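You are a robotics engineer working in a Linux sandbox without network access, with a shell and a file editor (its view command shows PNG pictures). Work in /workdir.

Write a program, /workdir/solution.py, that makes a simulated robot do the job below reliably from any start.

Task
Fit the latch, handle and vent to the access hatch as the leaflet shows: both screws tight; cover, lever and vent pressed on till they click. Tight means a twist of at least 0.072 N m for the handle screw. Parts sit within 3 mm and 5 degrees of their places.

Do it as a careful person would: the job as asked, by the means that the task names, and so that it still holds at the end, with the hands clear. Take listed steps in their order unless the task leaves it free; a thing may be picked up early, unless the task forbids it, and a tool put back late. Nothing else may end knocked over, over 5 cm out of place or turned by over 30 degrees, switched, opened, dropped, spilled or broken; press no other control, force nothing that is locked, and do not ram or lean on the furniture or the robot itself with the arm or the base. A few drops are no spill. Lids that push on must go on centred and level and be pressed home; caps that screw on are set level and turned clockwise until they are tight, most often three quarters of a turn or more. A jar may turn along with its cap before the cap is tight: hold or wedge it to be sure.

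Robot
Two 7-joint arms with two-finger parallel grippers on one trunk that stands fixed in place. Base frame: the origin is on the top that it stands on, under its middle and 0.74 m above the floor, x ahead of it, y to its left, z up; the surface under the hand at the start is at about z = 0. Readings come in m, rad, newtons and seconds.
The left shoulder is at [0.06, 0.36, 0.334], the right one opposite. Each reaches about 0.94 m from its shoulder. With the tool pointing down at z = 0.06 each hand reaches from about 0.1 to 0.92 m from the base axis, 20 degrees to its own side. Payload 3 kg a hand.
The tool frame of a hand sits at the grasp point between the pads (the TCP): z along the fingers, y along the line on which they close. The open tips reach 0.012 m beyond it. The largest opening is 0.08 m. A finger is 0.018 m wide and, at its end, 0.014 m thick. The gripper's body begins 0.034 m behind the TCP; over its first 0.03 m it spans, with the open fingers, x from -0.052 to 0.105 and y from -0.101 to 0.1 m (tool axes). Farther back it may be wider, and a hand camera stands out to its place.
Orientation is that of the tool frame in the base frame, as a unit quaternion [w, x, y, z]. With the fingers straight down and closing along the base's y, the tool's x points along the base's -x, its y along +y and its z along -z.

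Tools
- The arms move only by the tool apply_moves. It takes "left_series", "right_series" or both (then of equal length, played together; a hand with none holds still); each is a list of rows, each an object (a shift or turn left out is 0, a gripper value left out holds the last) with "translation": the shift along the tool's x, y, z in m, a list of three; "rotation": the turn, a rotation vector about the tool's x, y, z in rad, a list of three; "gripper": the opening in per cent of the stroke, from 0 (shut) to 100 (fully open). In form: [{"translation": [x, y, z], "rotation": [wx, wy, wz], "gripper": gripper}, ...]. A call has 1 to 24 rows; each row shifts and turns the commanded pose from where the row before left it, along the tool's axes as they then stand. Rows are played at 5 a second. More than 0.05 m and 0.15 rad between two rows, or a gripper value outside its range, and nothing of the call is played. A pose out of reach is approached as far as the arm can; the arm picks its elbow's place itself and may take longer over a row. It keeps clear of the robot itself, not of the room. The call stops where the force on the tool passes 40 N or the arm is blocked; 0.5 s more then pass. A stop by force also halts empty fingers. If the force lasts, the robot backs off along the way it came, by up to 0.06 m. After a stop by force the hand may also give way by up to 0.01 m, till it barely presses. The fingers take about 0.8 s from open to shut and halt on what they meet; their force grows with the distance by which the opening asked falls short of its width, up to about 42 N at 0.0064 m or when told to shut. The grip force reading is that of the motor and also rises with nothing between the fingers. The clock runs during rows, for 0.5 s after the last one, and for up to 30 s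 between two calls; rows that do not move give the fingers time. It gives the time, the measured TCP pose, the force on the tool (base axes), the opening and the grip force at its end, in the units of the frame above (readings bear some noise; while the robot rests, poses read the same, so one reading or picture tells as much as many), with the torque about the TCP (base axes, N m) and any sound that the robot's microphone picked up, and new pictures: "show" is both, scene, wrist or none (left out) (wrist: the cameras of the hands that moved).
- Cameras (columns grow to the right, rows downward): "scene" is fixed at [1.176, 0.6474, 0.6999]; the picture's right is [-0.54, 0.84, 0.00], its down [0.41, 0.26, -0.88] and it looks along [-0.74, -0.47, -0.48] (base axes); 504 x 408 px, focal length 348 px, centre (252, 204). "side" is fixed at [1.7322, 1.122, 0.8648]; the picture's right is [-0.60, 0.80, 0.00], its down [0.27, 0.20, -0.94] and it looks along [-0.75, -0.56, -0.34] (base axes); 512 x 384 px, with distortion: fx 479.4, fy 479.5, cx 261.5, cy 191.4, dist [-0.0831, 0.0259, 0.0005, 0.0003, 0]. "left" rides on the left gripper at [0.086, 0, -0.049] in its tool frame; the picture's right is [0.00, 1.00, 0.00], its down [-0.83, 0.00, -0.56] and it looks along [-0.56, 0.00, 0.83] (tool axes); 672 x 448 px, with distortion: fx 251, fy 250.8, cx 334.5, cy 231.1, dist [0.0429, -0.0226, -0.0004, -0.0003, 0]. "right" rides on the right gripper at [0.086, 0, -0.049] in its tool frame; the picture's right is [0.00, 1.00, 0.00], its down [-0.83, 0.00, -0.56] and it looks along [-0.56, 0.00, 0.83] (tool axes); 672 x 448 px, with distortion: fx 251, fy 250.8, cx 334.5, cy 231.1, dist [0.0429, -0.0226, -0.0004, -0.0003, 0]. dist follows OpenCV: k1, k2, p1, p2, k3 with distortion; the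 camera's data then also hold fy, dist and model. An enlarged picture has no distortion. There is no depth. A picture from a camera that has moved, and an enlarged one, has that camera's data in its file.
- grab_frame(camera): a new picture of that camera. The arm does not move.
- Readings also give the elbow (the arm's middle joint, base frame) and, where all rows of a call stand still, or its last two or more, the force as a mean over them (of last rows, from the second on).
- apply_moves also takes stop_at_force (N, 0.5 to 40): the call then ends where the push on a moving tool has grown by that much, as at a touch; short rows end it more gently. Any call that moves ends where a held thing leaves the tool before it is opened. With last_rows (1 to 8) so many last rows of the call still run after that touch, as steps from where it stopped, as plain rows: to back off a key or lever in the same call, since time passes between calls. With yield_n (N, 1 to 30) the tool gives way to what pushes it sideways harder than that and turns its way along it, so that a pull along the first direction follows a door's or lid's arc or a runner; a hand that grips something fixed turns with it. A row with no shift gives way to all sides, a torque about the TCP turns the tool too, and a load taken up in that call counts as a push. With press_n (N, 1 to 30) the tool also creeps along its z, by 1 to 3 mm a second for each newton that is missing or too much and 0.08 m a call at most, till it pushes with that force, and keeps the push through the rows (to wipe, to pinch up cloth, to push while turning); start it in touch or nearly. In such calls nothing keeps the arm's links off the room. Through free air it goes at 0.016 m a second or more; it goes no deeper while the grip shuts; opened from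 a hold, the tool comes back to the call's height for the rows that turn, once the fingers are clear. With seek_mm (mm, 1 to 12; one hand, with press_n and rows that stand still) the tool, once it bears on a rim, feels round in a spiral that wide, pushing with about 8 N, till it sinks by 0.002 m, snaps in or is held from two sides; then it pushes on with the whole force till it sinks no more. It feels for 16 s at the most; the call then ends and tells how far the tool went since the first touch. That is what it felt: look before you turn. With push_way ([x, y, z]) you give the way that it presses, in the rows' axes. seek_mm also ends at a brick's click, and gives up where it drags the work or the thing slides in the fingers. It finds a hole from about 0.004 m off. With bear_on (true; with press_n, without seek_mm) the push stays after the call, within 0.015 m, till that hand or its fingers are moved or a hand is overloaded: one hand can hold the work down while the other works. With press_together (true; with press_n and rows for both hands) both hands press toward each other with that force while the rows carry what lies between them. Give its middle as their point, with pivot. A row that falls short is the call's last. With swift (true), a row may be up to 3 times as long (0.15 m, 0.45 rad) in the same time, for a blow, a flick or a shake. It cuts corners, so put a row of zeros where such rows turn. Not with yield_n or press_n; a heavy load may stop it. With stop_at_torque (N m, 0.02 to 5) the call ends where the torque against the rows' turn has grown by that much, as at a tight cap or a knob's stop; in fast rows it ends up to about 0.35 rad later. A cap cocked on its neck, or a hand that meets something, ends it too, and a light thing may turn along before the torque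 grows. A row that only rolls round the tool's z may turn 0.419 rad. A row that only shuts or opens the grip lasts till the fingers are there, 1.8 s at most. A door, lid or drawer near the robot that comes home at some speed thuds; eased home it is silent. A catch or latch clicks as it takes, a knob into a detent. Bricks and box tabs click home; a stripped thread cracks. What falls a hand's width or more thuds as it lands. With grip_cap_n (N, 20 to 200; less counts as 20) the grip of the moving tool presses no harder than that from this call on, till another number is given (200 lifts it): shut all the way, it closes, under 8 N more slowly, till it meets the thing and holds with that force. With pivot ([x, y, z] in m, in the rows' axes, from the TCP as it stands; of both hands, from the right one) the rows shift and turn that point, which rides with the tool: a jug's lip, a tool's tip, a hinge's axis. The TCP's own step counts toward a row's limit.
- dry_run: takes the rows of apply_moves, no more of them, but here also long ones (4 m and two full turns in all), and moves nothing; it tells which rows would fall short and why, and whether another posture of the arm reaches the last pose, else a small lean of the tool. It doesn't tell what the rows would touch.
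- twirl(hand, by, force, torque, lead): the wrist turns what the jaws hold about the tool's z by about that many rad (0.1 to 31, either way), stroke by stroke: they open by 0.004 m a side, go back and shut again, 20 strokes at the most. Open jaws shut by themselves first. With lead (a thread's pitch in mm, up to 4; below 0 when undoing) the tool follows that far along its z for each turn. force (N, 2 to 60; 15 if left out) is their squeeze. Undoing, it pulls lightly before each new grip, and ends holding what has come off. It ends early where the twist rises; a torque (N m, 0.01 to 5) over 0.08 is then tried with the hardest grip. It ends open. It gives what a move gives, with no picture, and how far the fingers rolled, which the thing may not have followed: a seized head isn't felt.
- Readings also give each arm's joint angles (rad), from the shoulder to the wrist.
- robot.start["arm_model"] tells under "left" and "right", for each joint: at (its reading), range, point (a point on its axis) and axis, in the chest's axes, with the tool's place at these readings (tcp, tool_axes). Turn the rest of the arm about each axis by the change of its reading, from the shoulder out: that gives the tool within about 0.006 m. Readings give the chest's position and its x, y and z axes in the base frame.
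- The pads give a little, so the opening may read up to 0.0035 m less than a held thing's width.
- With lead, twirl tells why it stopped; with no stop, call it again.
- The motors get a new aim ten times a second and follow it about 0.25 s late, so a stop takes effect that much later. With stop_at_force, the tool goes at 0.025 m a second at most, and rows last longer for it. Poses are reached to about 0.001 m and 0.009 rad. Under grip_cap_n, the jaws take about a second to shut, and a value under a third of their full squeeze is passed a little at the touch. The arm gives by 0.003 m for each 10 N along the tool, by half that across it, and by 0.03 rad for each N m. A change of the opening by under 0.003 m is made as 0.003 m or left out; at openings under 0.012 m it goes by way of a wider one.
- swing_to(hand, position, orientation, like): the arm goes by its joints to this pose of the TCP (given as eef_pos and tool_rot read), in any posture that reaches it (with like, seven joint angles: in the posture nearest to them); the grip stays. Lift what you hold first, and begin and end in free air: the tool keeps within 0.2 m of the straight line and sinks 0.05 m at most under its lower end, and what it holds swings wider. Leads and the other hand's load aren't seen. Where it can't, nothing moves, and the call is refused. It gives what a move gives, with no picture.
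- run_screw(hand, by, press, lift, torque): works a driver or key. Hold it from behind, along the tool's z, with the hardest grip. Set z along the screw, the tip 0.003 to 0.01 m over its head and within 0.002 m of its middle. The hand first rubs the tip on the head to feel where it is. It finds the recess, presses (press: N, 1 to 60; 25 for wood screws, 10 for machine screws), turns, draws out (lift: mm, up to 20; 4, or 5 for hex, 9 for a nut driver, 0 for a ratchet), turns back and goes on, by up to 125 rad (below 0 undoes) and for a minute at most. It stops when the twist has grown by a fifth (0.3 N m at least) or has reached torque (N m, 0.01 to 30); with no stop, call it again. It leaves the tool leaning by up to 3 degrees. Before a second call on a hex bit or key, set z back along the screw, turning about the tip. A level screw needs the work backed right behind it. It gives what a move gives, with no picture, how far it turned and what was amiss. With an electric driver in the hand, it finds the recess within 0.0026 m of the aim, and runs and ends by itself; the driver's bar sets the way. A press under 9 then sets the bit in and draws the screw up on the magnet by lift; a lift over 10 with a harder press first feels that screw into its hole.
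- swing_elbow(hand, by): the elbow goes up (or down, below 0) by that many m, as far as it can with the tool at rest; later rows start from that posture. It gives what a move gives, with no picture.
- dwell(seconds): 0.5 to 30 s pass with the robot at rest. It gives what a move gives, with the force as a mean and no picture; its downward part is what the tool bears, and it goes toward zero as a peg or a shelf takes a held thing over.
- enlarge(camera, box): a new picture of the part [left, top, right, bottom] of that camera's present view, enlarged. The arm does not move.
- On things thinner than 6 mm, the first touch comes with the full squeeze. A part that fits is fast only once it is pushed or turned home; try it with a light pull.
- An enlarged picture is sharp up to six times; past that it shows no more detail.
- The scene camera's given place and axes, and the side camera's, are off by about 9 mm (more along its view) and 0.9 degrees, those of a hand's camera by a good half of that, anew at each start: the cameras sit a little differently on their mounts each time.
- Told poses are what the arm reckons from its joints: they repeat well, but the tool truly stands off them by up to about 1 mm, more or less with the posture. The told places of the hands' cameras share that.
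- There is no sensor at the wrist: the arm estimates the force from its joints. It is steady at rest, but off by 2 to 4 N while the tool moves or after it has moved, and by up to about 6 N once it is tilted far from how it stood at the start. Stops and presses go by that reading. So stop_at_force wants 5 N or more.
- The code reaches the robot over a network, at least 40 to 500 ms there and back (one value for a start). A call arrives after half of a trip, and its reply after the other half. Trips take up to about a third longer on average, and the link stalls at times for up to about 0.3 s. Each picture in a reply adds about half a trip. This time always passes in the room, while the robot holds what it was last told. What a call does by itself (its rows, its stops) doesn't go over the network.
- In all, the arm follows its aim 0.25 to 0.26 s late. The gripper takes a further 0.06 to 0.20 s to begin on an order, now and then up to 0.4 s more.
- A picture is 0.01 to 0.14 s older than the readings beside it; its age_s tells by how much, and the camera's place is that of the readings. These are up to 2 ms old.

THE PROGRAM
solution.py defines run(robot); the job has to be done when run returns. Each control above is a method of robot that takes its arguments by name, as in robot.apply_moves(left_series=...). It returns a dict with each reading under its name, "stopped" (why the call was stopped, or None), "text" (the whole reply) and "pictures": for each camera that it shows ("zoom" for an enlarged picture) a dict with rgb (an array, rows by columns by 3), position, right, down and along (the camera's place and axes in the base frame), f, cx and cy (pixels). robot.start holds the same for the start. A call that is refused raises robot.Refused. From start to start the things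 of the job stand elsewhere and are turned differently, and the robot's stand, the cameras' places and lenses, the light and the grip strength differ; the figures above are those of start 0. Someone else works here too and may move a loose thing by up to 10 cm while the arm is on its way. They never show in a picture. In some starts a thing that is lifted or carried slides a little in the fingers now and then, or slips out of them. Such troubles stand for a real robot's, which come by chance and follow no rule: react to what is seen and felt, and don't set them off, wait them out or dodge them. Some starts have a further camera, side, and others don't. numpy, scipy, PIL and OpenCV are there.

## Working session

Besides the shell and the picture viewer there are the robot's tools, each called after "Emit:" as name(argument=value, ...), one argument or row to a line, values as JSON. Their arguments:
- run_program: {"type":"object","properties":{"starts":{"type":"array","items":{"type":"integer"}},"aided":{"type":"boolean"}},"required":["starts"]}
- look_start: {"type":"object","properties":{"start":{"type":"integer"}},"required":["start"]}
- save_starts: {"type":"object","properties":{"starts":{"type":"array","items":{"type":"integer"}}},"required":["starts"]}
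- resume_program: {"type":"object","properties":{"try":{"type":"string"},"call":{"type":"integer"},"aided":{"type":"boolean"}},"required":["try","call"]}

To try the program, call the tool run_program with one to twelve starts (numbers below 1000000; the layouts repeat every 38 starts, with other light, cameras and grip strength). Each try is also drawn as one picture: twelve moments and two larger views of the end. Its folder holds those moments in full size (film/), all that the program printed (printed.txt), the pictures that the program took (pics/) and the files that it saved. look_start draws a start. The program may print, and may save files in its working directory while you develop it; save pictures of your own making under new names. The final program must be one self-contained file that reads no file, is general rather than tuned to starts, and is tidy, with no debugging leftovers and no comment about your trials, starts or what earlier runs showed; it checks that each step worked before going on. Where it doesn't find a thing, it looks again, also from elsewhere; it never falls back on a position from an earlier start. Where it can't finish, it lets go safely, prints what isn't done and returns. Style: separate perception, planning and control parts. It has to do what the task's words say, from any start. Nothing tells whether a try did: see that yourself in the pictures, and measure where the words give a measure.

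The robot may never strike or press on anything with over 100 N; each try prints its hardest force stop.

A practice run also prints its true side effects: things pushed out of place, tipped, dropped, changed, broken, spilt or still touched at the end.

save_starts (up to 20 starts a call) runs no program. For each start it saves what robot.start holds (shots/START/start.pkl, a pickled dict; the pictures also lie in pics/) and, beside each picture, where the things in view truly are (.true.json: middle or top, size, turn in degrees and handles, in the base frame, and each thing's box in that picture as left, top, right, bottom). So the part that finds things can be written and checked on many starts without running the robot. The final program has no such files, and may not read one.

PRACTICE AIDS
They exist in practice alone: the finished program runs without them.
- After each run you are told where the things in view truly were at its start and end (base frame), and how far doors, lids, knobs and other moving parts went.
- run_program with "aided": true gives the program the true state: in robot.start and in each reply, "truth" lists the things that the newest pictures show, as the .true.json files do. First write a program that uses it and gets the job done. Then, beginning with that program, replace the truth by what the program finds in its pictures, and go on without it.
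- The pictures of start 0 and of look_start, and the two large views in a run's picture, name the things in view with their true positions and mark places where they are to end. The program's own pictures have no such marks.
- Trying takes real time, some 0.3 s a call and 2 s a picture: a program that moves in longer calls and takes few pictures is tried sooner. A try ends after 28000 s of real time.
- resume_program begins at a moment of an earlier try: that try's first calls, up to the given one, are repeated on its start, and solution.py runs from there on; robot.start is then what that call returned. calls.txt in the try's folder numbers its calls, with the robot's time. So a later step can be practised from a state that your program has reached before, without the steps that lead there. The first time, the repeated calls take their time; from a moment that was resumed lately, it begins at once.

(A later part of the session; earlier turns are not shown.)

```bash
cd /workdir && cat src/b_parts.py src/c_perception.py
```

```text
class Kind:
    """A sort of part: its shape, its symmetries, where it can be pinched and how it can lie.

    A pinch is a point, the line along which the fingers close, the width there, and how far
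    the tips have to reach past the point for a safe hold (below zero they may stay short of it).
    A round part is the same after any turn about its z axis.
    """

    def __init__(self, name, shape, pinches=(), turns=1, is_round=False, ups=(EZ,), others=()):
        self.name, self.shape, self.is_round = name, shape.finish(), is_round
        self.pinches = [(np.array(point) * MM, axis, width * MM, past * MM) for point, axis, width, past in pinches]
        turns = 24 if is_round else turns
        self.symmetries = [other @ turn(EZ, 2 * math.pi * i / turns) for other in (np.eye(4), *others)
                           for i in range(turns)]
        self.corners = shape.corners()
        self.middle = (self.corners.min(0) + self.corners.max(0)) / 2
        self.radius = np.linalg.norm(self.corners - self.middle, axis=1).max()
        self.ups = [unit(up) for up in ups]

    def lying(self, up, x, y, yaw, level=0.0):
        """The pose in which the part rests on a level top with that side up and its middle over x, y."""
        rotation = rotations(EZ, yaw) @ axes_from(up, EY if abs(up[1]) < 0.9 else EZ).T
        middle = rotation @ self.middle
        return frame((x - middle[0], y - middle[1], level - (self.corners @ up).min()), rotation)


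HATCH_TOP = 55 * MM
SPINDLE_AXIS = shift(-62 * MM, 38 * MM)
VENT_AXIS = shift(62 * MM, -22 * MM)
SCREW_PITCH = 19.5 * MM


def hatch_shape():
    shape = Shape(3).box((-125, 125), (-95, 95), (15, 55))
    shape.square((-62, 38, 55), (53.4, 53.4)).ring((-62, 38, 52.5), 25.2).ring((62, -22, 55), 45)
    shape.ring((-81.5, 38, 52.5), 5.6).ring((-42.5, 38, 52.5), 5.6).square((-62, 95, 33), (21.6, 20), EY)
    for xs in ((-109, -43), (43, 109)):
        shape.box(xs, (-104, -95), (15, 57), drawn=False)
    return shape.box((-123, 123), (-93, 93), (0, 15), drawn=False)


def latch_shape():
    shape = Shape(1.5).box((-10, 10), (-19, 57.3), (0, 18.4)).box((-28, 28), (57.3, 60.3), (0, 18.4), 0.3)
    shape.box((-7, 7), (58.3, 71), (2.7, 15.7), 2.3)
    return shape.square((0, 0, 18.4), (9.6, 9.6)).square((0, 0, 0), (9.6, 9.6), -EZ)


def plate_shape():
    shape = Shape(1.5).box((-26, 26), (-26, 26), (0, 9.8))
    for z, up in ((9.8, 1), (0, -1)):
        shape.ring((0, 0, z), 13.2, up).ring((-19.5, 0, z), 6, up).ring((19.5, 0, z), 6, up)
    return shape


def vent_shape():
    shape = Shape(2).cylinder(58, (12, 20.7)).cylinder(43, (0, 12))
    for index, diameter in enumerate((46, 40, 34, 28, 22, 16, 10, 5)):
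        shape.ring((0, 0, 20.7), diameter, dark=(-1) ** index)
    return shape


def cover_shape():
    return Shape(1.5).box((-29.5, 29.5), (-29.5, 29.5), (0, 14.8), 0.4).ring((0, 0, 14.8), 15)


def cassette_shape():
    return Shape(1.2).cylinder(24, (0, 9.5)).ring((0, 0, 9.5), 15).ring((0, 0, 0), 15, -1)


def screw_shape():
    return Shape(0.8).cylinder(9.3, (0, 3.6), radius=0.8).cylinder(4.7, (-22, 0), radius=0.9, rims=(-1,))


def lever_shape():
    return Shape(2).cylinder(20, (0, 44), radius=1.5).box((0, 111.5), (-8.4, 8.4), (30.2, 43.6), 2.5)


def driver_shape():
    """Its origin is the tip of the bit."""
    shape = Shape(3).box((-20.7, 20.7), (-20.7, 20.7), (109, 220), 5).cylinder(27, (86, 110), rims=())
    return shape.cylinder(6.9, (0, 87), rims=()).box((-5, 5), (-20, 26), (97, 107), drawn=False)


HATCH = Kind("hatch", hatch_shape())
LATCH = Kind("latch", latch_shape(), [((0, 43, 9.2), EX, 20, -4.5), ((0, 25, 9.2), EZ, 18.4, -4.5),
                                      ((0, 26, 9.2), EX, 20, -4.5)],
             ups=(EZ, -EZ, (0.972, -0.236, 0), (-0.972, -0.236, 0)))
SPINDLE = Kind("spindle", Shape(1.5).box((-4, 4), (-4, 4), (-36, 36), 0.5),
               [((0, 0, 27), EY, 8, 2), ((0, 0, 0), EY, 8, 1)], turns=4, ups=(EX,), others=[turn(EX, math.pi)])
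CASSETTE = Kind("cassette", cassette_shape(), [((0, 0, 4.75), EY, 24, -0.5), ((0, 0, 4.75), EZ, 9.5, 0)],
                is_round=True, ups=(EZ, EX), others=[shift(z=9.5 * MM) @ turn(EX, math.pi)])
PLATE = Kind("plate", plate_shape(), [((0, 0, 4.9), EY, 52, -1.5), ((0, 0, 4.9), EX, 52, -1.5)], turns=2,
             ups=(EZ, -EZ, EX, EY))
SCREW = Kind("screw", screw_shape(), [((0, 0, 1.8), EY, 9.3, 2.5), ((0, 0, -9.2), EZ, 25.6, 1.5),
                                      ((0, 0, -12), EY, 4.7, 1.5)], is_round=True, ups=((0.994, 0, -0.108),))
COVER = Kind("cover", cover_shape(), [((0, 0, 7.4), EY, 59, -3.5)], turns=4, ups=(EZ, -EZ, EX))
LEVER = Kind("lever", lever_shape(), [((38, 0, 37), EY, 16.8, -1.5), ((0, 0, 10), EX, 20, 2),
                                      ((38, 0, 37), EZ, 13.4, -3), ((0, 0, 18), EY, 20, 2)], ups=(EY, -EY, -EZ))
VENT = Kind("vent", vent_shape(), [((0, 0, 16.3), EY, 58, -0.5)], is_round=True, ups=(EZ, -EZ))
DRIVER = Kind("driver", driver_shape(), [((0, 0, 192), EY, 41.4, 9), ((0, 0, 192), EX, 41.4, 9)])


def holders_shape():
    """The blocks that hold driver, spindle and lever. The origin is on the bench under the driver."""
    shape = Shape(2.5).box((-52.7, 52.7), (-35, 35), (0, 70)).ring((0, 0, 70), 11)
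    shape.box((-45, 71), (101.3, 141.3), (0, 20)).ring((-32, 121.3, 20), 12.5)
    shape.ring((10, 121.3, 20), 6.5).ring((52, 121.3, 20), 6.5)
    shape.box((-23.5, 94.5), (187.8, 217.8), (0, 8), 2.5).box((82.5, 94.5), (188, 217.6), (5, 42), 2.5)
    return shape.box((-13, -5), (198.8, 206.8), (8, 34), drawn=False).finish()


def leaflet_shape():
    """The leaflet on its stand, seen from the same origin as the holders."""
    shape = Shape().box((18, 452), (-330, -100), (58, 74), drawn=False)
    for xs in ((24, 62), (406, 444)):
        shape.box(xs, (-330, -115), (0, 60), drawn=False)
    return shape.box((21, 449), (-373, -43), (195, 211), drawn=False, rotation=rotations(EX, -54 * DEG))


def surroundings_shape():
    """The bench, and with room to spare what stands beside the work."""
    shape = Shape().box((-900, 1500), (-900, 900), (-100, 0), drawn=False)
    shape.box((10, 462), (-560, -285), (0, 350), drawn=False)
    return shape.box((575, 1100), (-900, -80), (0, 900), drawn=False).box((600, 1100), (-80, 270), (0, 60), drawn=False)


HOLDERS = holders_shape()
LEAFLET = leaflet_shape()
SURROUNDINGS = surroundings_shape()
DRIVER_IN_HOLDER = shift(z=6 * MM)
SPINDLE_IN_HOLDER = shift(-32 * MM, 121.3 * MM, 40 * MM)
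LEVER_ON_HOLDER = shift(-9 * MM, 202.8 * MM, 12.3 * MM)


def hand_shape(opening):
    """The gripper in the tool frame. The first four solids are the pads."""
    shape, half = Shape(), opening / MM / 2
    for x, zs, ys in ((6, (-6, 12), (0, 14)), (9, (-6, 9), (0, 14)),
                      (10, (-14, -6), (3, 20)), (10.5, (-34, -14), (8, 26))):
        for side in (-1, 1):
            shape.box((-x, x), sorted(side * (half + y) for y in ys), zs, drawn=False)
    for xs, y, zs in (((-22, 22), 103, (-64, -34)), ((-32, 32), 104, (-104, -56)), ((-53, -28), 18, (-84, -43)),
                      ((28, 72), 8, (-104, -68)), ((-46, 46), 100, (-152, -104))):
        shape.box(xs, (-y, y), zs, drawn=False)
    shape.box((73, 98), (-18, 18), (-80, -52), drawn=False, rotation=rotations(EY, -34 * DEG))
    return shape.cylinder(96, (-200, -152), drawn=False)


# ======================================================================================
# Perception: pictures and model matching
# ======================================================================================

class Picture:
    """A picture without distortion. Its true place is the told one times the mount's error."""

    def __init__(self, data, mount=None):
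        self.rgb = np.ascontiguousarray(data["rgb"])
        self.focal, self.centre = data["f"], np.array([data["cx"], data["cy"]])
        if "dist" in data:
            matrix = np.array([[data["f"], 0, data["cx"]], [0, data["fy"], data["cy"]], [0, 0, 1]])
            plain = np.array([[data["f"], 0, data["cx"]], [0, data["f"], data["cy"]], [0, 0, 1]])
            self.rgb = cv2.undistort(self.rgb, matrix, np.array(data["dist"], float), None, plain)
        self.centre = self.centre - 0.5
        axes = Rotation.from_matrix(np.column_stack([data["right"], data["down"], data["along"]])).as_matrix()
        self.told = frame(data["position"], axes)
        self.mount = np.eye(4) if mount is None else mount
        self.size = np.array(self.rgb.shape[1::-1])
        self.in_the_way = []
        self.tones = cv2.GaussianBlur(tones_of(self.rgb), (0, 0), 0.7)

    @property
    def pose(self):
        return self.told @ self.mount

    def project(self, points, pose=None):
        local = apply(inverse(self.pose if pose is None else pose), points)
        depth = np.maximum(local[..., 2], 1e-3)
        return self.centre + self.focal * local[..., :2] / depth[..., None], depth

    def shows(self, pixels, margin=3):
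        return np.all((pixels > margin) & (pixels < self.size - 1 - margin), -1)

    def ray(self, pixels):
        pixels = np.asarray(pixels, float)
        local = np.concatenate([(pixels - self.centre) / self.focal, np.ones(pixels.shape[:-1] + (1,))], -1)
        return unit(local) @ self.pose[:3, :3].T


def tones_of(rgb):
    """Brightness and two hues on a logarithmic scale, so that steps do not depend on the light."""
    log = np.log(rgb.astype(np.float32) + 12)
    mixing = np.array([[0.3, 0.5, 0.2], [1, 0, -1], [-0.5, 1, -0.5]], np.float32)
    return log @ mixing.T


def sample(image, pixels):
    """The image's values at an array of pixels (..., 2)."""
    shape = pixels.shape[:-1]
    points = pixels.reshape(-1, 2).astype(np.float32)
    width = 1024
    padded = np.zeros((-(-max(len(points), 1) // width) * width, 2), np.float32)
    padded[:len(points)] = points
    values = cv2.remap(image, padded.reshape(-1, width, 2), None, cv2.INTER_LINEAR, borderMode=cv2.BORDER_REPLICATE)
    return values.reshape((-1,) + image.shape[2:])[:len(points)].reshape(shape + image.shape[2:])


def hidden(points, eye, solids, grow=0.0):
    """Which points are hidden from the eye. Unless it is grown, a solid does not hide what lies in it."""
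    blocked = np.zeros(len(points), bool)
    if not len(points):
        return blocked
    middle = points.mean(0)
    spread = np.linalg.norm(points - middle, axis=1).max()
    sight = eye - middle
    for is_round, pose, half in solids:
        offset = pose[:3, 3] - middle
        nearest = np.clip(offset @ sight / (sight @ sight), 0, 1) * sight
        if np.linalg.norm(offset - nearest) > spread + np.linalg.norm(half) + grow:
            continue
        start = (points - pose[:3, 3]) @ pose[:3, :3]
        way = (eye - points) @ pose[:3, :3]
        way[np.abs(way) < 1e-9] = 1e-9
        size = half + grow
        ends = np.sort([(-size - start) / way, (size - start) / way], 0)
        enter, leave = ends[0].max(1), ends[1].min(1)
        if is_round:
            a, b = np.sum(way[:, :2] ** 2, 1), np.sum(start[:, :2] * way[:, :2], 1)
            root = np.sqrt(np.maximum(b * b - a * (np.sum(start[:, :2] ** 2, 1) - size[0] ** 2), 0))
            enter, leave = np.maximum(enter, (-b - root) / a), np.minimum(leave, (-b + root) / a)
        crossing = (enter < leave) & (leave > 0) & (enter < 1)
        blocked |= crossing if grow else crossing & ~is_inside(is_round, half + 0.3 * MM, start)
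    return blocked


def visible_edges(shape, eye):
    """The edge points seen from an eye in the shape's frame: points, tangents, darker sides, weights."""
    points, tangents, first, second, darker, radius = shape.columns()
    sight = unit(eye - points)
    facing_first, facing_second = np.sum(sight * first, 1), np.sum(sight * second, 1)
    outline = facing_first * facing_second < 0
    across = unit(np.cross(tangents, sight))
    across *= np.sign(np.sum(across * (first + second), 1))[:, None]
    points = points + radius[:, None] * np.where(outline[:, None], across, unit(first + second))
    crease = np.select([radius < 1.1 * MM, radius < 2.2 * MM], [1.0, 0.3], 0.0)
    weights = np.where(outline, 1.0, crease * (facing_first > 0.12) * (facing_second > 0))
    weights = weights * np.linalg.norm(np.cross(tangents, sight), axis=1)
    keep = weights > 0.05
    keep[keep] = ~hidden(points[keep], eye, shape.solids)
    return points[keep], tangents[keep], darker[keep], weights[keep]


class EdgeMatches:
    """For each edge point of a shape that a picture shows, the picture's edges near it."""

    FAINT = 0.022

    def __init__(self, picture, camera, shape, pose, reach, blockers):
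        eye = camera[:3, 3]
        points, tangents, darker, weights = visible_edges(shape, apply(inverse(pose), eye))
        points, tangents, darker = apply(pose, points), tangents @ pose[:3, :3].T, darker @ pose[:3, :3].T
        pixels, depth = picture.project(points, camera)
        keep = picture.shows(pixels)
        keep[keep] = ~hidden(points[keep], eye, blockers, -0.5 * MM)
        keep[keep] = ~hidden(points[keep], eye, picture.in_the_way, 0.8 * MM)
        self.share = weights[keep].sum() / max(weights.sum(), 1e-9)
        self.points, self.weights, self.pixels = points[keep], weights[keep], pixels[keep]
        self.scale = picture.focal / (np.median(depth[keep]) if keep.any() else 1.0)
        along = unit(picture.project(self.points + tangents[keep] * 1e-4, camera)[0] - self.pixels)
        self.normals = along[:, ::-1] * (-1, 1)
        toward_dark = picture.project(self.points + darker[keep] * 1e-4, camera)[0] - self.pixels
        polarity = np.sign(np.sum(toward_dark * self.normals, 1)) * np.any(darker[keep] != 0, 1)
        axial = -np.sum(self.normals * (self.pixels - picture.centre), 1) / picture.focal
        self.slopes = np.column_stack([self.normals, axial]) @ camera[:3, :3].T * (picture.focal / depth[keep])[:, None]
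        self.find_edges(picture, along, polarity, max(reach * self.scale, 3.0),
                        np.clip(shape.spacing * self.scale / 4, 0.7, 3.0))

    def find_edges(self, picture, along, polarity, reach, width):
        steps = np.arange(-math.ceil(reach) - 2, math.ceil(reach) + 3, dtype=float)
        lines = self.pixels[:, None] + steps[:, None] * self.normals[:, None]
        profile = sum(sample(picture.tones, lines + side * width * along[:, None]) for side in (-1, 0, 1)) / 3
        slope = (profile[:, 2:] - profile[:, :-2]) / 2
        strength = np.linalg.norm(slope, axis=2)
        strength[slope[:, :, 0] * polarity[:, None] > 0] = 0
        before, peak, after = strength[:, :-2], strength[:, 1:-1], strength[:, 2:]
        is_peak = (peak > before) & (peak >= after) & picture.shows(lines[:, 2:-2], 1)
        self.offsets = steps[2:-2] + np.where(is_peak, (before - after) / np.minimum(
            2 * (before + after - 2 * peak), -1e-9), 0)
        self.strength = np.where(is_peak, peak, 0)
        self.belief = self.strength ** 2 / (self.strength ** 2 + self.FAINT ** 2)

    def pull(self, expected, blur):
        """Where each point's edge most likely lies, and how sure that is."""
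        near = self.belief * np.exp(-0.5 * ((self.offsets - expected[:, None]) / blur) ** 2)
        votes = near * np.sqrt(self.strength) + 1e-12
        best = near.max(1)
        return np.sum(votes * self.offsets, 1) / votes.sum(1), best / (best + 0.15)

    def support(self, blur):
        """The weighted count of the points that have an edge at their place, and of all points."""
        best = np.max(self.belief * np.exp(-0.5 * (self.offsets / blur) ** 2), 1)
        return float(best @ self.weights), float(self.weights.sum())


def twist_slopes(matches, pivot):
    """How the matches' pixels move with a shift and a turn about the pivot, in the pivot's axes."""
    axes = pivot[:3, :3]
    return np.hstack([matches.slopes @ axes, np.cross(matches.points - pivot[:3, 3], matches.slopes) @ axes])


def twisted(pivot, twist):
    """The motion that a twist about the pivot stands for."""
    return pivot @ frame(twist[:3], rotation_of(twist[3:])) @ inverse(pivot)


def spread(x, y, z, roll, pitch, yaw):
    """How far a pose may be off: three shifts in millimetres and three turns in degrees."""
    return np.maximum([x * MM, y * MM, z * MM, roll * DEG, pitch * DEG, yaw * DEG], 1e-6)


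class Fit:
    """Refines a shape's pose on pictures, and with mount_spread also the error of the camera's mount.

    The pose moves about the pivot, as far as its spread allows. Each place from which the
    pictures were taken may be off by what the arm's readings are.
    """

    ARM_ERROR = spread(0.4, 0.4, 0.4, 0.05, 0.05, 0.05)
    FINEST = 0.15 * MM

    def __init__(self, pictures, shape, pose, pose_spread, reach, blockers=(), pivot=None, mount_spread=None):
        self.pictures, self.shape, self.blockers, self.first_pose = pictures, shape, blockers, pose
        self.pivot = frame(apply(pose, shape.corners().mean(0))) if pivot is None else pivot
        places = [tuple(np.round(p.told[:3, 3] / (3 * MM))) for p in pictures]
        self.stations = [sorted(set(places)).index(place) for place in places]
        count = len(set(places))
        spreads = [pose_spread, np.full(6, 1e-6) if mount_spread is None else mount_spread]
        self.stiffness = np.concatenate(spreads + [self.ARM_ERROR if count > 1 else np.full(6, 1e-6)] * count) ** -2.0
        self.state = np.zeros(len(self.stiffness))
        self.information = np.diag(self.stiffness)
        while reach > 0.5 * MM:
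            self.improve(reach, reach / 2.5)
            reach /= 2.5
        self.improve(0.5 * MM, 0.4 * MM)
        final = self.matches(1 * MM)
        counts = np.array([m.support(max(1.0, 0.35 * MM * m.scale)) for m in final])
        self.score = counts[:, 0].sum() / max(counts[:, 1].sum(), 8)
        self.share = max(m.share for m in final)

    @property
    def pose(self):
        return twisted(self.pivot, self.state[:6]) @ self.first_pose

    @property
    def mount_change(self):
        return twisted(np.eye(4), self.state[6:12])

    def camera(self, index):
        own = self.state[12 + 6 * self.stations[index]:][:6]
        return self.pictures[index].pose @ self.mount_change @ twisted(np.eye(4), own)

    def matches(self, reach):
        return [EdgeMatches(p, self.camera(i), self.shape, self.pose, reach, self.blockers)
                for i, p in enumerate(self.pictures)]

    def improve(self, reach, next_reach):
        matches = self.matches(reach)
        slopes = []
        for i, m in enumerate(matches):
            rows = np.zeros((len(m.points), len(self.state)))
            rows[:, :6] = twist_slopes(m, moved(self.pivot, self.pivot[:3, :3] @ self.state[:3]))
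            rows[:, 6:12] = rows[:, 12 + 6 * self.stations[i]:][:, :6] = -twist_slopes(m, self.camera(i))
            slopes.append(rows)
        step = np.zeros(len(self.state))
        for blur in np.geomspace(reach / 2, max(next_reach / 2.5, self.FINEST), 5):
            self.information, pull = np.diag(self.stiffness), -self.stiffness * self.state
            for m, rows in zip(matches, slopes):
                width = max(blur * m.scale, 1.0)
                target, sure = m.pull(rows @ step, width)
                weights = sure * m.weights * min(1.0, 120 / max(m.weights.sum(), 1)) / (0.6 * width) ** 2
                self.information += rows.T @ (rows * weights[:, None])
                pull += rows.T @ (weights * target)
            step = np.linalg.solve(self.information, pull)
        self.state += step
```

```bash
cd /workdir && cat src/d_kinematics.py src/e_planning.py
```

```text
# ======================================================================================
# Planning: the arms
# ======================================================================================

def angle_about(axis, a, b):
    """The turn about an axis that takes the vectors a to the vectors b."""
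    return np.arctan2(np.cross(a, b) @ axis, np.sum(a * b, -1) - (a @ axis) * (b @ axis))


def angles_about_two(first, second, a, b):
    """Both ways to take a to b by a turn about the second axis and then one about the first.

    The axes are at right angles. Each way comes with the mask of the rows for which it exists.
    """
    along_first, along_second = b @ first, a @ second
    rest = np.sum(a * a, -1) - along_first ** 2 - along_second ** 2
    across = np.sqrt(np.maximum(rest, 0))[:, None] * np.cross(first, second)
    middle = along_first[:, None] * first + along_second[:, None] * second
    return [(angle_about(first, c, b), angle_about(second, a, c), rest > 0)
            for c in (middle + across, middle - across)]


class Arm:
    """Kinematics of one arm, with its links as rows of spheres."""

    def __init__(self, start, side):
        model = start["arm_model"][side]
        chest = frame(start["chest position"], np.array(start["chest axes"]).T)
        self.side = side
        self.low, self.high = np.array(model["range"]).T
        self.axes = unit(np.array(model["axis"]) @ chest[:3, :3].T)
        self.points = apply(chest, model["point"])
        self.tool = chest @ frame(model["tcp"], Rotation.from_matrix(np.array(model["tool_axes"]).T).as_matrix())
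        straight = self.links(-np.array([model["at"]]))[0]
        self.axes = np.array([straight[i + 1, :3, :3] @ self.axes[i] for i in range(7)])
        self.points = np.array([apply(straight[i + 1], self.points[i]) for i in range(7)])
        self.tool = straight[7] @ self.tool
        self.shoulder, self.elbow, self.wrist = shoulder, elbow, wrist = self.points[[1, 3, 5]]
        upper, fore, across = self.axes[2], self.axes[4], self.axes[3]
        flange = apply(self.tool, (0, 0, -0.21))
        spheres = ([(0, shoulder - EZ * d, 0.085) for d in (0.1, 0.2, 0.28)]
                   + [(1, shoulder + self.axes[1] * d, 0.07) for d in (-0.06, 0.06)]
                   + [(2, shoulder + upper * np.sign(upper @ (elbow - shoulder)) * d, 0.068) for d in (0.1, 0.17, 0.24)]
                   + [(3, elbow + across * d, 0.062) for d in (-0.055, 0.055)]
                   + [(5, wrist - fore * np.sign(fore @ (wrist - elbow)) * d, 0.066) for d in (0.3, 0.23, 0.16)]
                   + [(5, wrist - fore * np.sign(fore @ (wrist - elbow)) * d + self.axes[5] * side, 0.056)
                      for d in (0.09, 0) for side in (-0.07, 0, 0.07)]
                   + [(6, flange + self.tool[:3, 2] * d, 0.052) for d in (-0.035, 0.01)])
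        self.sphere_links = np.array([link for link, _, _ in spheres])
        self.sphere_points = np.array([[*point, 1] for _, point, _ in spheres])
        self.radii = np.array([radius for _, _, radius in spheres])

    def links(self, joints):
        """For each posture, the motions of the foot and the seven links from the zero posture."""
        poses = np.tile(np.eye(4), (len(joints), 8, 1, 1))
        for i in range(7):
            step = np.tile(np.eye(4), (len(joints), 1, 1))
            step[:, :3, :3] = rotations(self.axes[i], joints[:, i])
            step[:, :3, 3] = self.points[i] - step[:, :3, :3] @ self.points[i]
            poses[:, i + 1] = poses[:, i] @ step
        return poses

    def forward(self, joints):
        return self.links(np.array([joints]))[0, 7] @ self.tool

    def postures(self, pose, last=None):
        """The elbow-bent postures within the joint ranges that put the tool at the pose."""
        if last is None:
            last = np.arange(self.low[6] + 0.03, self.high[6], 0.06)
        motion = pose @ inverse(self.tool)
        seen = apply(inverse(motion), self.shoulder) - self.points[6]
        seen = rotations(self.axes[6], last) @ seen + self.points[6] - self.wrist
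        upper, fore = self.shoulder - self.elbow, self.wrist - self.elbow
        cosine = (upper @ upper + fore @ fore - np.sum(seen ** 2, -1)) / (
            2 * np.linalg.norm(upper) * np.linalg.norm(fore))
        reached = np.abs(cosine) < 1
        last, seen = last[reached], seen[reached]
        bend = wrap(angle_about(self.axes[3], fore, upper) - np.arccos(cosine[reached]))
        found = [np.zeros((0, 7))]
        wanted = rotations(self.axes[3], -bend) @ upper - fore
        for fifth, sixth, exists in angles_about_two(self.axes[4], self.axes[5], seen, wanted):
            below = (rotations(self.axes[3], bend) @ rotations(self.axes[4], fifth)
                     @ rotations(self.axes[5], sixth) @ rotations(self.axes[6], last))
            above = motion[:3, :3] @ below.transpose(0, 2, 1)
            along = np.tile(self.axes[2], (len(last), 1))
            for first, second, _ in angles_about_two(self.axes[0], self.axes[1], along, above @ self.axes[2]):
                rest = rotations(self.axes[1], -second) @ rotations(self.axes[0], -first) @ above
                third = angle_about(self.axes[2], self.axes[1], rest @ self.axes[1])
                found.append(np.column_stack([first, second, third, bend, fifth, sixth, last])[exists])
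        found = np.vstack(found)
        return found[np.all((found > self.low) & (found < self.high), 1)]

    def spheres(self, links):
        """The centres of the spheres that wrap the arm, for each posture."""
        return np.einsum("nkij,kj->nki", links[:, self.sphere_links, :3], self.sphere_points)

    def slack(self, joints):
        """How far the postures are from the ends of the joint ranges."""
        return np.minimum(joints - self.low, self.high - joints).min(-1)

    def strain(self, joints):
        """A cost for postures near the ends of the ranges, stretched out or twisted round."""
        near_end = np.maximum(0.45 - self.slack(joints), 0) / 0.45
        stretched = np.maximum(1.0 - joints[:, 3], 0)
        twisted_round = np.maximum(np.abs(joints[:, [2, 4]]) - 1.4, 0).sum(1) + 3 * np.maximum(0.1 - joints[:, 5], 0)
        return 1.2 * near_end ** 2 + 2 * stretched + twisted_round + 0.1 * np.abs(joints[:, [2, 4]]).sum(1)


# ======================================================================================
# Planning: clearance and routes
# ======================================================================================

class Trouble(Exception):
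    """A step did not work as it was planned."""


class Thing:
    """A part with its last known pose, which is None while it is lost or held."""

    def __init__(self, name, kind, pose=None):
        self.name, self.kind, self.pose = name, kind, pose
        self.fitted = False

    @property
    def middle(self):
        return apply(self.pose, self.kind.middle)


class World:
    """What is known about the room."""

    MAST = (False, shift(-0.03, 0, 0.5), np.array([0.11, 0.07, 0.5]))
    UNSEEN = (False, shift(0.85, 0, 0), np.array([0.65, 1.2, 0.37]))
    BENCH_TOP = np.array([[-0.2, -0.1], [0.57, 0.27]])

    def __init__(self):
        self.bench = None
        self.things = []
        self.arms = {}

    def solids(self, without=()):
        """The holders and the things, as far as they can hide something."""
        if self.bench is None:
            return []
        things = [thing for thing in self.things if thing.pose is not None and thing not in without]
        return (HOLDERS.placed(self.bench) + LEAFLET.placed(self.bench)
                + [solid for thing in things for solid in thing.kind.shape.placed(thing.pose)])

    def obstacles(self, side, without=()):
        fixed = [self.UNSEEN] if self.bench is None else SURROUNDINGS.placed(self.bench)
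        others = [solid for other, solids in self.arms.items() if other != side for solid in solids]
        return Solids(fixed + [self.MAST] + others + self.solids(without))

    def overhang(self, points):
        """How far points lie beyond the edge of the bench."""
        local = apply(inverse(self.bench), points)[..., :2]
        return np.maximum(self.BENCH_TOP[0] - local, local - self.BENCH_TOP[1]).max(-1)


class Solids:
    """Boxes and cylinders, with the distances of other things from them."""

    def __init__(self, placed):
        self.round, self.poses, self.halves = (np.array(column) for column in zip(*placed))
        self.spans = self.extents(slice(None), self.poses[:, :3, :3])

    def distances(self, points):
        axes = self.poses[:, :3, :3]
        local = points @ np.hstack(list(axes)) - np.einsum("oj,oji->oi", self.poses[:, :3, 3], axes).ravel()
        local = np.abs(local).reshape(points.shape[:-1] + (-1, 3))
        local[..., self.round, 0] = np.hypot(local[..., self.round, 0], local[..., self.round, 1])
        local[..., self.round, 1] = 0
        beyond = local - self.halves
        return np.linalg.norm(np.maximum(beyond, 0), axis=-1) + np.minimum(beyond.max(-1), 0)

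    def extents(self, index, axes):
        """How far solids reach along axes that are given in their own frames."""
        sizes = np.abs(axes) * self.halves[index, None]
        return sizes[..., 2] + np.where(self.round[index, None], np.hypot(sizes[..., 0], sizes[..., 1]),
                                        sizes[..., 0] + sizes[..., 1])

    def gaps(self, others, poses, far=0.03):
        """For each pose of the other solids and each of these, at least how far it is from all of ours."""
        placed = np.asarray(poses)[:, None] @ others.poses
        centres, spans = placed[..., :3, 3], others.extents(slice(None), placed[..., :3, :3])
        gaps = np.full(placed.shape[:2], far)
        for o, pose in enumerate(self.poses):
            offsets = centres - pose[:3, 3]
            n, k = np.nonzero(np.all(np.abs(offsets) - spans - self.spans[o] < gaps[..., None], -1))
            theirs, offset = placed[n, k, :3, :3].transpose(0, 2, 1) @ pose[:3, :3], offsets[n, k] @ pose[:3, :3]
            apart = np.full(len(n), -np.inf)
            for axes_of in (self.face_axes, self.edge_axes):
                near = np.nonzero(apart < gaps[n, k])[0]
                if len(near):
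                    axes = axes_of(theirs[near], offset[near])
                    along = np.abs(axes @ offset[near, :, None])[..., 0] - self.extents([o], axes)
                    along -= others.extents(k[near], axes @ theirs[near].transpose(0, 2, 1))
                    apart[near] = np.maximum(apart[near], along.max(1))
            gaps[n, k] = np.minimum(gaps[n, k], apart)
        return gaps

    @staticmethod
    def face_axes(theirs, offset):
        radial = unit(offset[:, None] * (1, 1, 0) + 1e-7)
        return np.concatenate([np.broadcast_to(np.eye(3), theirs.shape), theirs, radial], 1)

    @staticmethod
    def edge_axes(theirs, _):
        return unit(np.concatenate([theirs @ skew(axis) for axis in np.eye(3)], 1) + 1e-7)


@functools.lru_cache(maxsize=None)
def hand_solids(millimetres):
    return Solids(hand_shape(millimetres * MM).solids)


class Space:
    """The room that one arm has, with its fingers at some opening and maybe a load between them.

    A load is a kind and its pose in the tool frame.
    """

    BODY_MARGIN = np.where(np.arange(len(hand_shape(0).solids)) < 8, 0, 2 * MM)
    ARM_MARGIN = 8 * MM
    FREE = 12 * MM

    def __init__(self, world, arm, opening, load=None, without=()):
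        self.world, self.arm, self.load = world, arm, load
        self.obstacles = world.obstacles(arm.side, without)
        self.hand = hand_solids(round(opening / MM))
        self.carried = None if load is None else Solids(load[0].shape.placed(load[1]))

    def hand_gaps(self, poses):
        return (self.obstacles.gaps(self.hand, poses) - self.BODY_MARGIN).min(1)

    def gaps(self, poses):
        gaps = self.hand_gaps(poses)
        return gaps if self.load is None else np.minimum(gaps, self.obstacles.gaps(self.carried, poses).min(1))

    def arm_gaps(self, joints):
        """The clearance of the links from the room, and of forearm and hand from the arm's own foot."""
        arm, links = self.arm, self.arm.links(joints)
        centres, tools = arm.spheres(links), links[:, 7] @ arm.tool
        moving, lower, outer = arm.sphere_links >= 2, arm.sphere_links <= 2, arm.sphere_links >= 5
        room = self.obstacles.distances(centres[:, moving]).min(-1) - arm.radii[moving]
        own = (np.linalg.norm(centres[:, outer, None] - centres[:, None, arm.sphere_links <= 1], axis=-1)
               - arm.radii[outer, None] - arm.radii[arm.sphere_links <= 1])
        in_tool = (centres[:, lower] - tools[:, None, :3, 3]) @ tools[:, :3, :3]
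        hand = self.hand.distances(in_tool).min(-1) - arm.radii[lower]
        return np.min([room.min(1), own.min((1, 2)), hand.min(1)], 0) - self.ARM_MARGIN

    def postures(self, *poses):
        """Postures at the first pose from which the arm can glide through the others, and their costs."""
        later = None
        for index, pose in reversed(list(enumerate(poses))):
            joints = self.arm.postures(pose)
            joints = joints[self.arm.slack(joints) > 0.04]
            joints = joints[self.arm_gaps(joints) > 0] if len(joints) else joints
            costs = self.arm.strain(joints)
            if later is not None and len(joints):
                distance, angle = difference(pose, poses[index + 1])
                steps = np.abs(joints[:, None] - later[0]).max(-1)
                costs = np.maximum(costs, np.where(steps < 0.2 + 6 * distance + 1.5 * angle, later[1], np.inf).min(1))
            later = joints[costs < np.inf], costs[costs < np.inf]
            if not len(later[0]):
                break
        return later

    def best_posture(self, now, *poses):
        """The best of these postures for an arm that comes from the given one, and its cost."""
        joints, costs = self.postures(*poses)
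        if not len(joints):
            return None, np.inf
        costs = costs + 0.3 * np.abs(joints - now).max(1) + 0.1 * np.linalg.norm(joints - now, axis=1)
        return joints[np.argmin(costs)], costs.min()

    def lifted(self, pose, least=0.0):
        """The pose raised till the hand is in free air, or None."""
        poses = np.array([moved(pose, EZ * height) for height in np.arange(least, least + 0.16, 0.01)])
        free = np.nonzero(self.gaps(poses) > self.FREE + 4 * MM)[0]
        return poses[free[0]] if len(free) else None

    def can_swing(self, a, b):
        shares = np.linspace(0, 1, 3 + int(np.abs(b - a).sum() / 0.06))
        joints = a + shares[:, None] * (b - a)
        tools = self.arm.links(joints)[:, 7] @ self.arm.tool
        places = tools[:, :3, 3]
        line = places[0] + shares[:, None] * (places[-1] - places[0])
        if np.linalg.norm(places - line, axis=1).max() > 0.16 or places[:, 2].min() < line[:, 2].min() - 0.04:
            return False
        if self.load is not None:
            overhang, leans = self.world.overhang(places), np.arccos(-tools[:, 2, 2].clip(-1, 1))
            if overhang.max() > max(overhang[[0, -1]].max() + 5 * MM, -0.04):
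                return False
            if leans.max() > leans[[0, -1]].max() + 25 * DEG:
                return False
        for gaps, wanted in ((self.gaps(tools), self.FREE), (self.arm_gaps(joints), 0)):
            if gaps.min() < min(wanted, gaps[0] - 1 * MM):
                return False
        return True

    def stops_between(self, a, b, random):
        """Postures that a route may pass through, in ever wider batches."""
        ends = [self.arm.forward(a), self.arm.forward(b)]
        for wide in (0, 0, 0.5, 1, 1, 1.5, 1.5):
            batch = []
            for share, height in itertools.product((0, 0.25, 0.5, 0.75, 1), (0.04, 0.12)):
                near = np.clip(a + share * (b - a) + random.normal(0, 0.5 * wide, 7), self.arm.low, self.arm.high)
                pose = self.arm.forward(near)
                pose[:3, 3] = blend(*ends, share)[:3, 3] + random.normal(0, 0.01 + 0.05 * wide, 3)
                pose[2, 3] = max(pose[2, 3], 0.05) + height * (1 + wide)
                pose = self.lifted(pose)
                joints = [] if pose is None else self.postures(pose)[0]
                if len(joints):
                    batch.append(joints[np.argmin(np.linalg.norm(joints - near, axis=1))])
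            yield batch

    def route(self, a, b):
        """The postures to swing through from a to b, or None."""
        if self.can_swing(a, b):
            return [b]
        nodes, checked = [a, b], {(0, 1): False}
        for batch in self.stops_between(a, b, np.random.default_rng(1)):
            nodes += batch
            heights = np.array([self.arm.forward(node)[2, 3] for node in nodes])
            costs = 0.8 + 1.35 * np.abs(np.array(nodes)[:, None] - nodes).max(-1) + 2 * heights
            while True:
                for edge, passable in checked.items():
                    costs[edge] = costs[edge] if passable else np.inf
                before = csgraph.dijkstra(costs, indices=0, return_predecessors=True)[1]
                if before[1] < 0:
                    break
                chain = [1]
                while chain[0]:
                    chain.insert(0, before[chain[0]])
                for i, j in zip(chain, chain[1:]):
                    if (i, j) not in checked:
                        checked[i, j] = self.can_swing(nodes[i], nodes[j])
                    if not checked[i, j]:
                        break
                else:
                    return [nodes[i] for i in chain[1:]]
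        return None
```

```bash
cd /workdir && cat src/f_choices.py src/g_control.py
```

```text
# ======================================================================================
# Planning: views and grasps
# ======================================================================================

def downward(yaw, pitch=0.0):
    """The tool pointing down with its camera facing along yaw; pitch turns the camera downward."""
    return rotations(EZ, yaw) @ rotations(EY, pitch) @ np.diag([-1.0, 1.0, -1.0])


def bearing(azimuth, slant):
    """The direction that leans from straight up toward the azimuth."""
    return np.array([math.sin(slant) * math.cos(azimuth), math.sin(slant) * math.sin(azimuth), math.cos(slant)])


def cheapest(space, now, options, limit=12):
    """Of options (cost, poses, anything), the best that the arm can reach: total cost, posture, option."""
    best, reached = (np.inf, None, None), 0
    for option in sorted(options, key=lambda option: option[0]):
        if option[0] >= best[0] or reached >= limit:
            break
        posture, cost = space.best_posture(now, *option[1])
        reached += posture is not None
        if option[0] + cost < best[0]:
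            best = option[0] + cost, posture, option
    return best


def plan_view(hand, points, distance, slant=28 * DEG, earlier=(), azimuth=None, without=()):
    """A tool pose and posture that show the points well, and from another side than earlier eyes did."""
    space, solids, middle = hand.space(), hand.world.solids(without), points.mean(0)
    offset = place_of(hand.told_mount)
    options = []
    for around, lean, scale in itertools.product(np.arange(16) * math.pi / 8, (0, -14 * DEG, 14 * DEG), (1, 1.4, 1.9)):
        way = bearing(around, slant + lean)
        eye = middle + way * distance * scale
        cost = 5 * hidden(points, eye, solids).mean() + abs(lean) + 1.5 * (scale - 1)
        cost += sum(4 * max(0.0, 0.8 - angle_between(way, other - middle)) for other in earlier)
        cost += 0 if azimuth is None else 2 * abs(wrap(around - azimuth))
        rotation = downward(around + math.pi, max(0.0, 26 * DEG - slant - lean) + min(0.0, 45 * DEG - slant - lean))
        pose = frame(eye - rotation @ offset, rotation)
        options.append((cost + 0.2 * difference(pose, hand.pose)[1], [pose]))
    free = space.gaps([option[1][0] for option in options]) > Space.FREE + 5 * MM
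    _, posture, option = cheapest(space, hand.joints, itertools.compress(options, free))
    if posture is None:
        raise Trouble("there is no place to look from")
    return option[1][0], posture


def plan_rest(hand):
    """A pose high over the arm's own foot, out of the other arm's way."""
    side = np.sign(hand.arm.shoulder[1])
    return frame(hand.arm.shoulder + (0.27, 0.14 * side, 0.17), downward(0.5 * side))


class Grasps:
    """All the ways to hold a kind of part: tool poses in its frame, with their widths and costs."""

    TIP = 12 * MM

    def __init__(self, kind):
        rows = []
        own = Solids(kind.shape.solids)
        for rank, (point, axis, width, past) in enumerate(kind.pinches):
            spots = [(0, depth) for depth in np.linspace(3 * MM, self.TIP - past, 7 if past < 9 * MM else 1)]
            spots += [(side * 4.5 * MM, depth * MM) for side in (-1, 1) for depth in (5, 8.4) if 0 < past < 9 * MM]
            for sign, angle, (across, depth) in itertools.product((1, -1), np.arange(48) * 7.5 * DEG, spots):
                rotation = rotations(axis, angle) @ axes_from(-EZ if axis[2] == 0 else EX, sign * axis)
                shallow = (depth - 3 * MM) / max(self.TIP - past - 3 * MM, 1 * MM)
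                rows.append((frame(point - rotation @ (across, 0, depth), rotation), width,
                             0.3 * rank + 0.8 * shallow ** 2 + 40 * abs(across)))
        self.poses, self.widths, self.costs = (np.array(column) for column in zip(*rows))
        for width in set(self.widths):
            these = self.widths == width
            gaps = own.gaps(hand_solids(round(width / MM + 3)), self.poses[these])[:, 4:].min(1)
            pads = own.gaps(hand_solids(round(width / MM + 3)), self.poses[these])[:, :4].min(1)
            self.costs[these] += np.where((gaps > 1 * MM) & (pads > 0.8 * MM), 0, np.inf)


@functools.lru_cache(maxsize=None)
def grasps_of(kind):
    return Grasps(kind)


Reach = collections.namedtuple("Reach", "cost symmetry opening tool out over joints")


class Access:
    """The ways in which a hand can get at a part that is at some pose, to take it or to leave it there.

    Empty, the hand comes from "out" or goes there; with the part it passes through "over".
    The part travels the given way for its last stretch.
    """

    def __init__(self, hand, kind, pose, grasps, play, without=(), way=-0.03 * EZ, wanted=True):
        self.hand, self.kind, self.pose, self.grasps, self.way = hand, kind, pose, grasps, way
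        self.without, self.solved = without, {}
        self.openings = np.minimum(grasps.widths + play, hand.FULL_OPENING)
        self.tools = pose @ np.array(kind.symmetries)[None] @ grasps.poses[:, None]
        lean, roll = np.arccos(-self.tools[..., 2, 2].clip(-1, 1)), np.arcsin(np.abs(self.tools[..., 2, 1]).clip(0, 1))
        possible = (lean < 62 * DEG) & (roll < (12 if kind.is_round else 40) * DEG)
        possible &= (np.isfinite(grasps.costs) & wanted)[:, None]
        self.costs = np.where(possible, 0.6 * (lean / (30 * DEG)) ** 2 + 2 * roll, np.inf)
        for opening in set(self.openings):
            these = possible & (self.openings == opening)[:, None]
            if these.any():
                self.costs[these] += self.tightness(opening, self.tools[these])

    def tightness(self, opening, tools):
        space = Space(self.hand.world, self.hand.arm, opening, None, self.without)
        gaps = space.obstacles.gaps(space.hand, tools) - Space.BODY_MARGIN
        tips, body = gaps[:, :4].min(1), gaps[:, 4:].min(1)
        cost = 0.4 * np.maximum(1 - tips / (2 * MM), 0) + 0.5 * np.maximum(1 - body / (6 * MM), 0)
        return np.where((tips > 0.5 * MM) & (body > 0), cost, np.inf)

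    def way_out(self, space, tool):
        """The poses by which the empty hand gets clear: straight up, or first back along the fingers."""
        part = Solids(self.kind.shape.placed(self.pose))
        for back in (0, 0.025, 0.045):
            turning = tool @ shift(z=-back)
            poses = [blend(tool, turning, share) for share in (0.25, 0.5, 0.75)]
            poses += [moved(turning, EZ * height) for height in np.arange(0, 0.17, 0.01)]
            gaps = np.minimum(space.hand_gaps(poses), part.gaps(space.hand, poses).min(1))
            free = np.nonzero(gaps[6:] > Space.FREE + 4 * MM)[0]
            if len(free) and gaps[:6 + free[0]].min() > 0.3 * MM:
                return [turning, poses[6 + free[0]]] if back else [poses[6 + free[0]]]
        return None

    def solve(self, index):
        """The best reach with one of the grasps, or None."""
        if index not in self.solved:
            hand, best = self.hand, None
            empty = Space(hand.world, hand.arm, self.openings[index], None, self.without)
            loaded = Space(hand.world, hand.arm, self.grasps.widths[index],
                           (self.kind, inverse(self.grasps.poses[index])), self.without)
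            facing = [difference(tool, hand.pose)[1] for tool in self.tools[index]]
            for copy in np.argsort(self.costs[index] + 0.3 * np.array(facing)):
                tool, prior = self.tools[index, copy], self.costs[index, copy]
                if prior + 0.3 * facing[copy] >= (np.inf if best is None else best.cost):
                    break
                if not len(empty.postures(tool)[0]):
                    continue
                out, over = self.way_out(empty, tool), loaded.lifted(moved(tool, -self.way))
                if out is None or over is None:
                    continue
                cost = prior + empty.best_posture(hand.joints, out[-1], tool, over)[1]
                if cost < (np.inf if best is None else best.cost):
                    best = Reach(cost, self.kind.symmetries[copy], self.openings[index], tool, out, over, index)
            self.solved[index] = best
        return self.solved[index]


def best_transfer(source, target, patience=60):
    """The cost and the two reaches of the best grasp that serves at both places, or None."""
    priors = source.grasps.costs + source.costs.min(1) + target.costs.min(1)
    best, found = None, 0
    for index in np.argsort(priors)[:min(patience, np.isfinite(priors).sum())]:
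        if best is not None and (priors[index] > best[0] - 0.5 or found > 7):
            break
        first = source.solve(index)
        second = first and target.solve(index)
        if second:
            found += 1
            cost = source.grasps.costs[index] + first.cost + second.cost
            best = (cost, first, second) if best is None or cost < best[0] else best
    return best


# ======================================================================================
# Control: one arm with its gripper and camera
# ======================================================================================

class Hand:
    FULL_OPENING = 0.08
    CAMERA_AXES = axes_from((-0.5623, 0, 0.8269), (-0.8269, 0, -0.5623))

    def __init__(self, robot, side, world):
        self.robot, self.side, self.world = robot, side, world
        self.arm = Arm(robot.start, side)
        self.load = None
        self.held = None
        self.read(robot.start)
        self.aim = self.pose
        first = robot.start["pictures"][side]
        self.lens = Picture(first)
        self.told_mount = frame(apply(inverse(self.pose), first["position"]), self.CAMERA_AXES)
        self.mount = np.eye(4)
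        self.calibrated = False

    def read(self, reply):
        w, x, y, z = reply[f"{self.side}_tool_rot"]
        self.pose = frame(reply[f"{self.side}_eef_pos"], Rotation.from_quat([x, y, z, w]).as_matrix())
        self.joints = np.array(reply[f"{self.side}_joint angles"])
        self.opening = reply[f"{self.side}_finger_gap"]
        self.force = np.array(reply[f"{self.side}_wrist_force"])
        centres = self.arm.spheres(self.arm.links(self.joints[None]))[0]
        self.world.arms[self.side] = ([(True, frame(c), np.full(3, r + 0.02)) for c, r in zip(centres, self.arm.radii)]
                                      + [(False, self.pose @ shift(0.025, 0, -0.08), np.array([0.11, 0.13, 0.12]))])
        return reply

    def space(self, opening=None, without=()):
        return Space(self.world, self.arm, self.opening if opening is None else opening, self.load, without)

    def camera_at(self, pose):
        return pose @ self.told_mount @ self.mount

    def go(self, pose, posture=None):
        """Swings through free air to the pose."""
        space = self.space()
        if posture is None:
            posture = space.best_posture(self.joints, pose)[0]
        route = None if posture is None else space.route(self.joints, posture)
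        if route is None:
            raise Trouble("there is no free way for the arm")
        for joints in route[:-1]:
            self.swing(self.arm.forward(joints), joints)
        self.swing(pose, route[-1])

    def swing(self, pose, joints, halvings=2):
        x, y, z, w = Rotation.from_matrix(pose[:3, :3]).as_quat()
        try:
            reply = self.read(self.robot.swing_to(hand=self.side, position=pose[:3, 3].tolist(),
                                                  orientation=[w, x, y, z], like=joints.tolist()))
        except self.robot.Refused as refusal:
            if not halvings:
                raise Trouble(f"a swing was refused ({refusal})") from None
            half_way = (self.joints + joints) / 2
            self.swing(self.arm.forward(half_way), half_way, halvings - 1)
            return self.swing(pose, joints, halvings - 1)
        self.settle(pose, reply)
        if reply["stopped"] or difference(self.pose, pose)[0] > 5 * MM:
            raise Trouble(f"a swing did not arrive ({reply['stopped']})")

    def settle(self, wanted, reply):
        """Keeps track of the pose that the motors aim at."""
        distance, angle = difference(self.pose, wanted)
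        self.aim = self.pose if reply["stopped"] or distance > 8 * MM or angle > 0.1 else wanted

    def play(self, rows, **options):
        return self.read(self.robot.apply_moves(**{f"{self.side}_series": rows}, **options))

    def glide(self, *poses, step=15 * MM, **options):
        """Moves along straight lines through the poses, by at most a step per row."""
        path = [self.aim]
        for pose in poses:
            distance, angle = difference(path[-1], pose)
            count = max(1, math.ceil(max(distance / step, angle / min(8 * step, 0.14))))
            path += [blend(path[-1], pose, (i + 1) / count) for i in range(count)]
        for first in range(0, len(path) - 1, 24):
            part = path[first:first + 25]
            steps = [inverse(a) @ b for a, b in zip(part, part[1:])]
            reply = self.play([{"translation": s[:3, 3].tolist(), "rotation": vector_of(s[:3, :3]).tolist()}
                               for s in steps], **options)
            self.settle(part[-1], reply)
            if reply["stopped"]:
                break
        return reply

    def set_opening(self, opening, **options):
        return self.play([{"gripper": float(np.clip(100 * opening / self.FULL_OPENING, 0, 100))}], **options)

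    def zoom(self, points, margin=0.0):
        """An enlarged picture of the part of the view that holds the points."""
        pixels, depth = self.lens.project(np.array(points), self.camera_at(self.pose))
        low, high = np.clip([pixels.min(0), pixels.max(0)], 0, self.lens.size)
        half = (high - low) / 2 + margin * self.lens.focal / depth.min()
        half = self.lens.size / 2 * np.clip((2 * half / self.lens.size).max(), 1 / 6, 1)
        middle = np.clip((low + high) / 2, half, self.lens.size - half)
        reply = self.robot.enlarge(camera=self.side, box=[*(middle - half).tolist(), *(middle + half).tolist()])
        picture = Picture(reply["pictures"]["zoom"], self.mount)
        self.pose = picture.tool = picture.told @ inverse(self.told_mount)
        picture.in_the_way = hand_shape(self.opening).placed(self.pose)[:9]
        return picture
```

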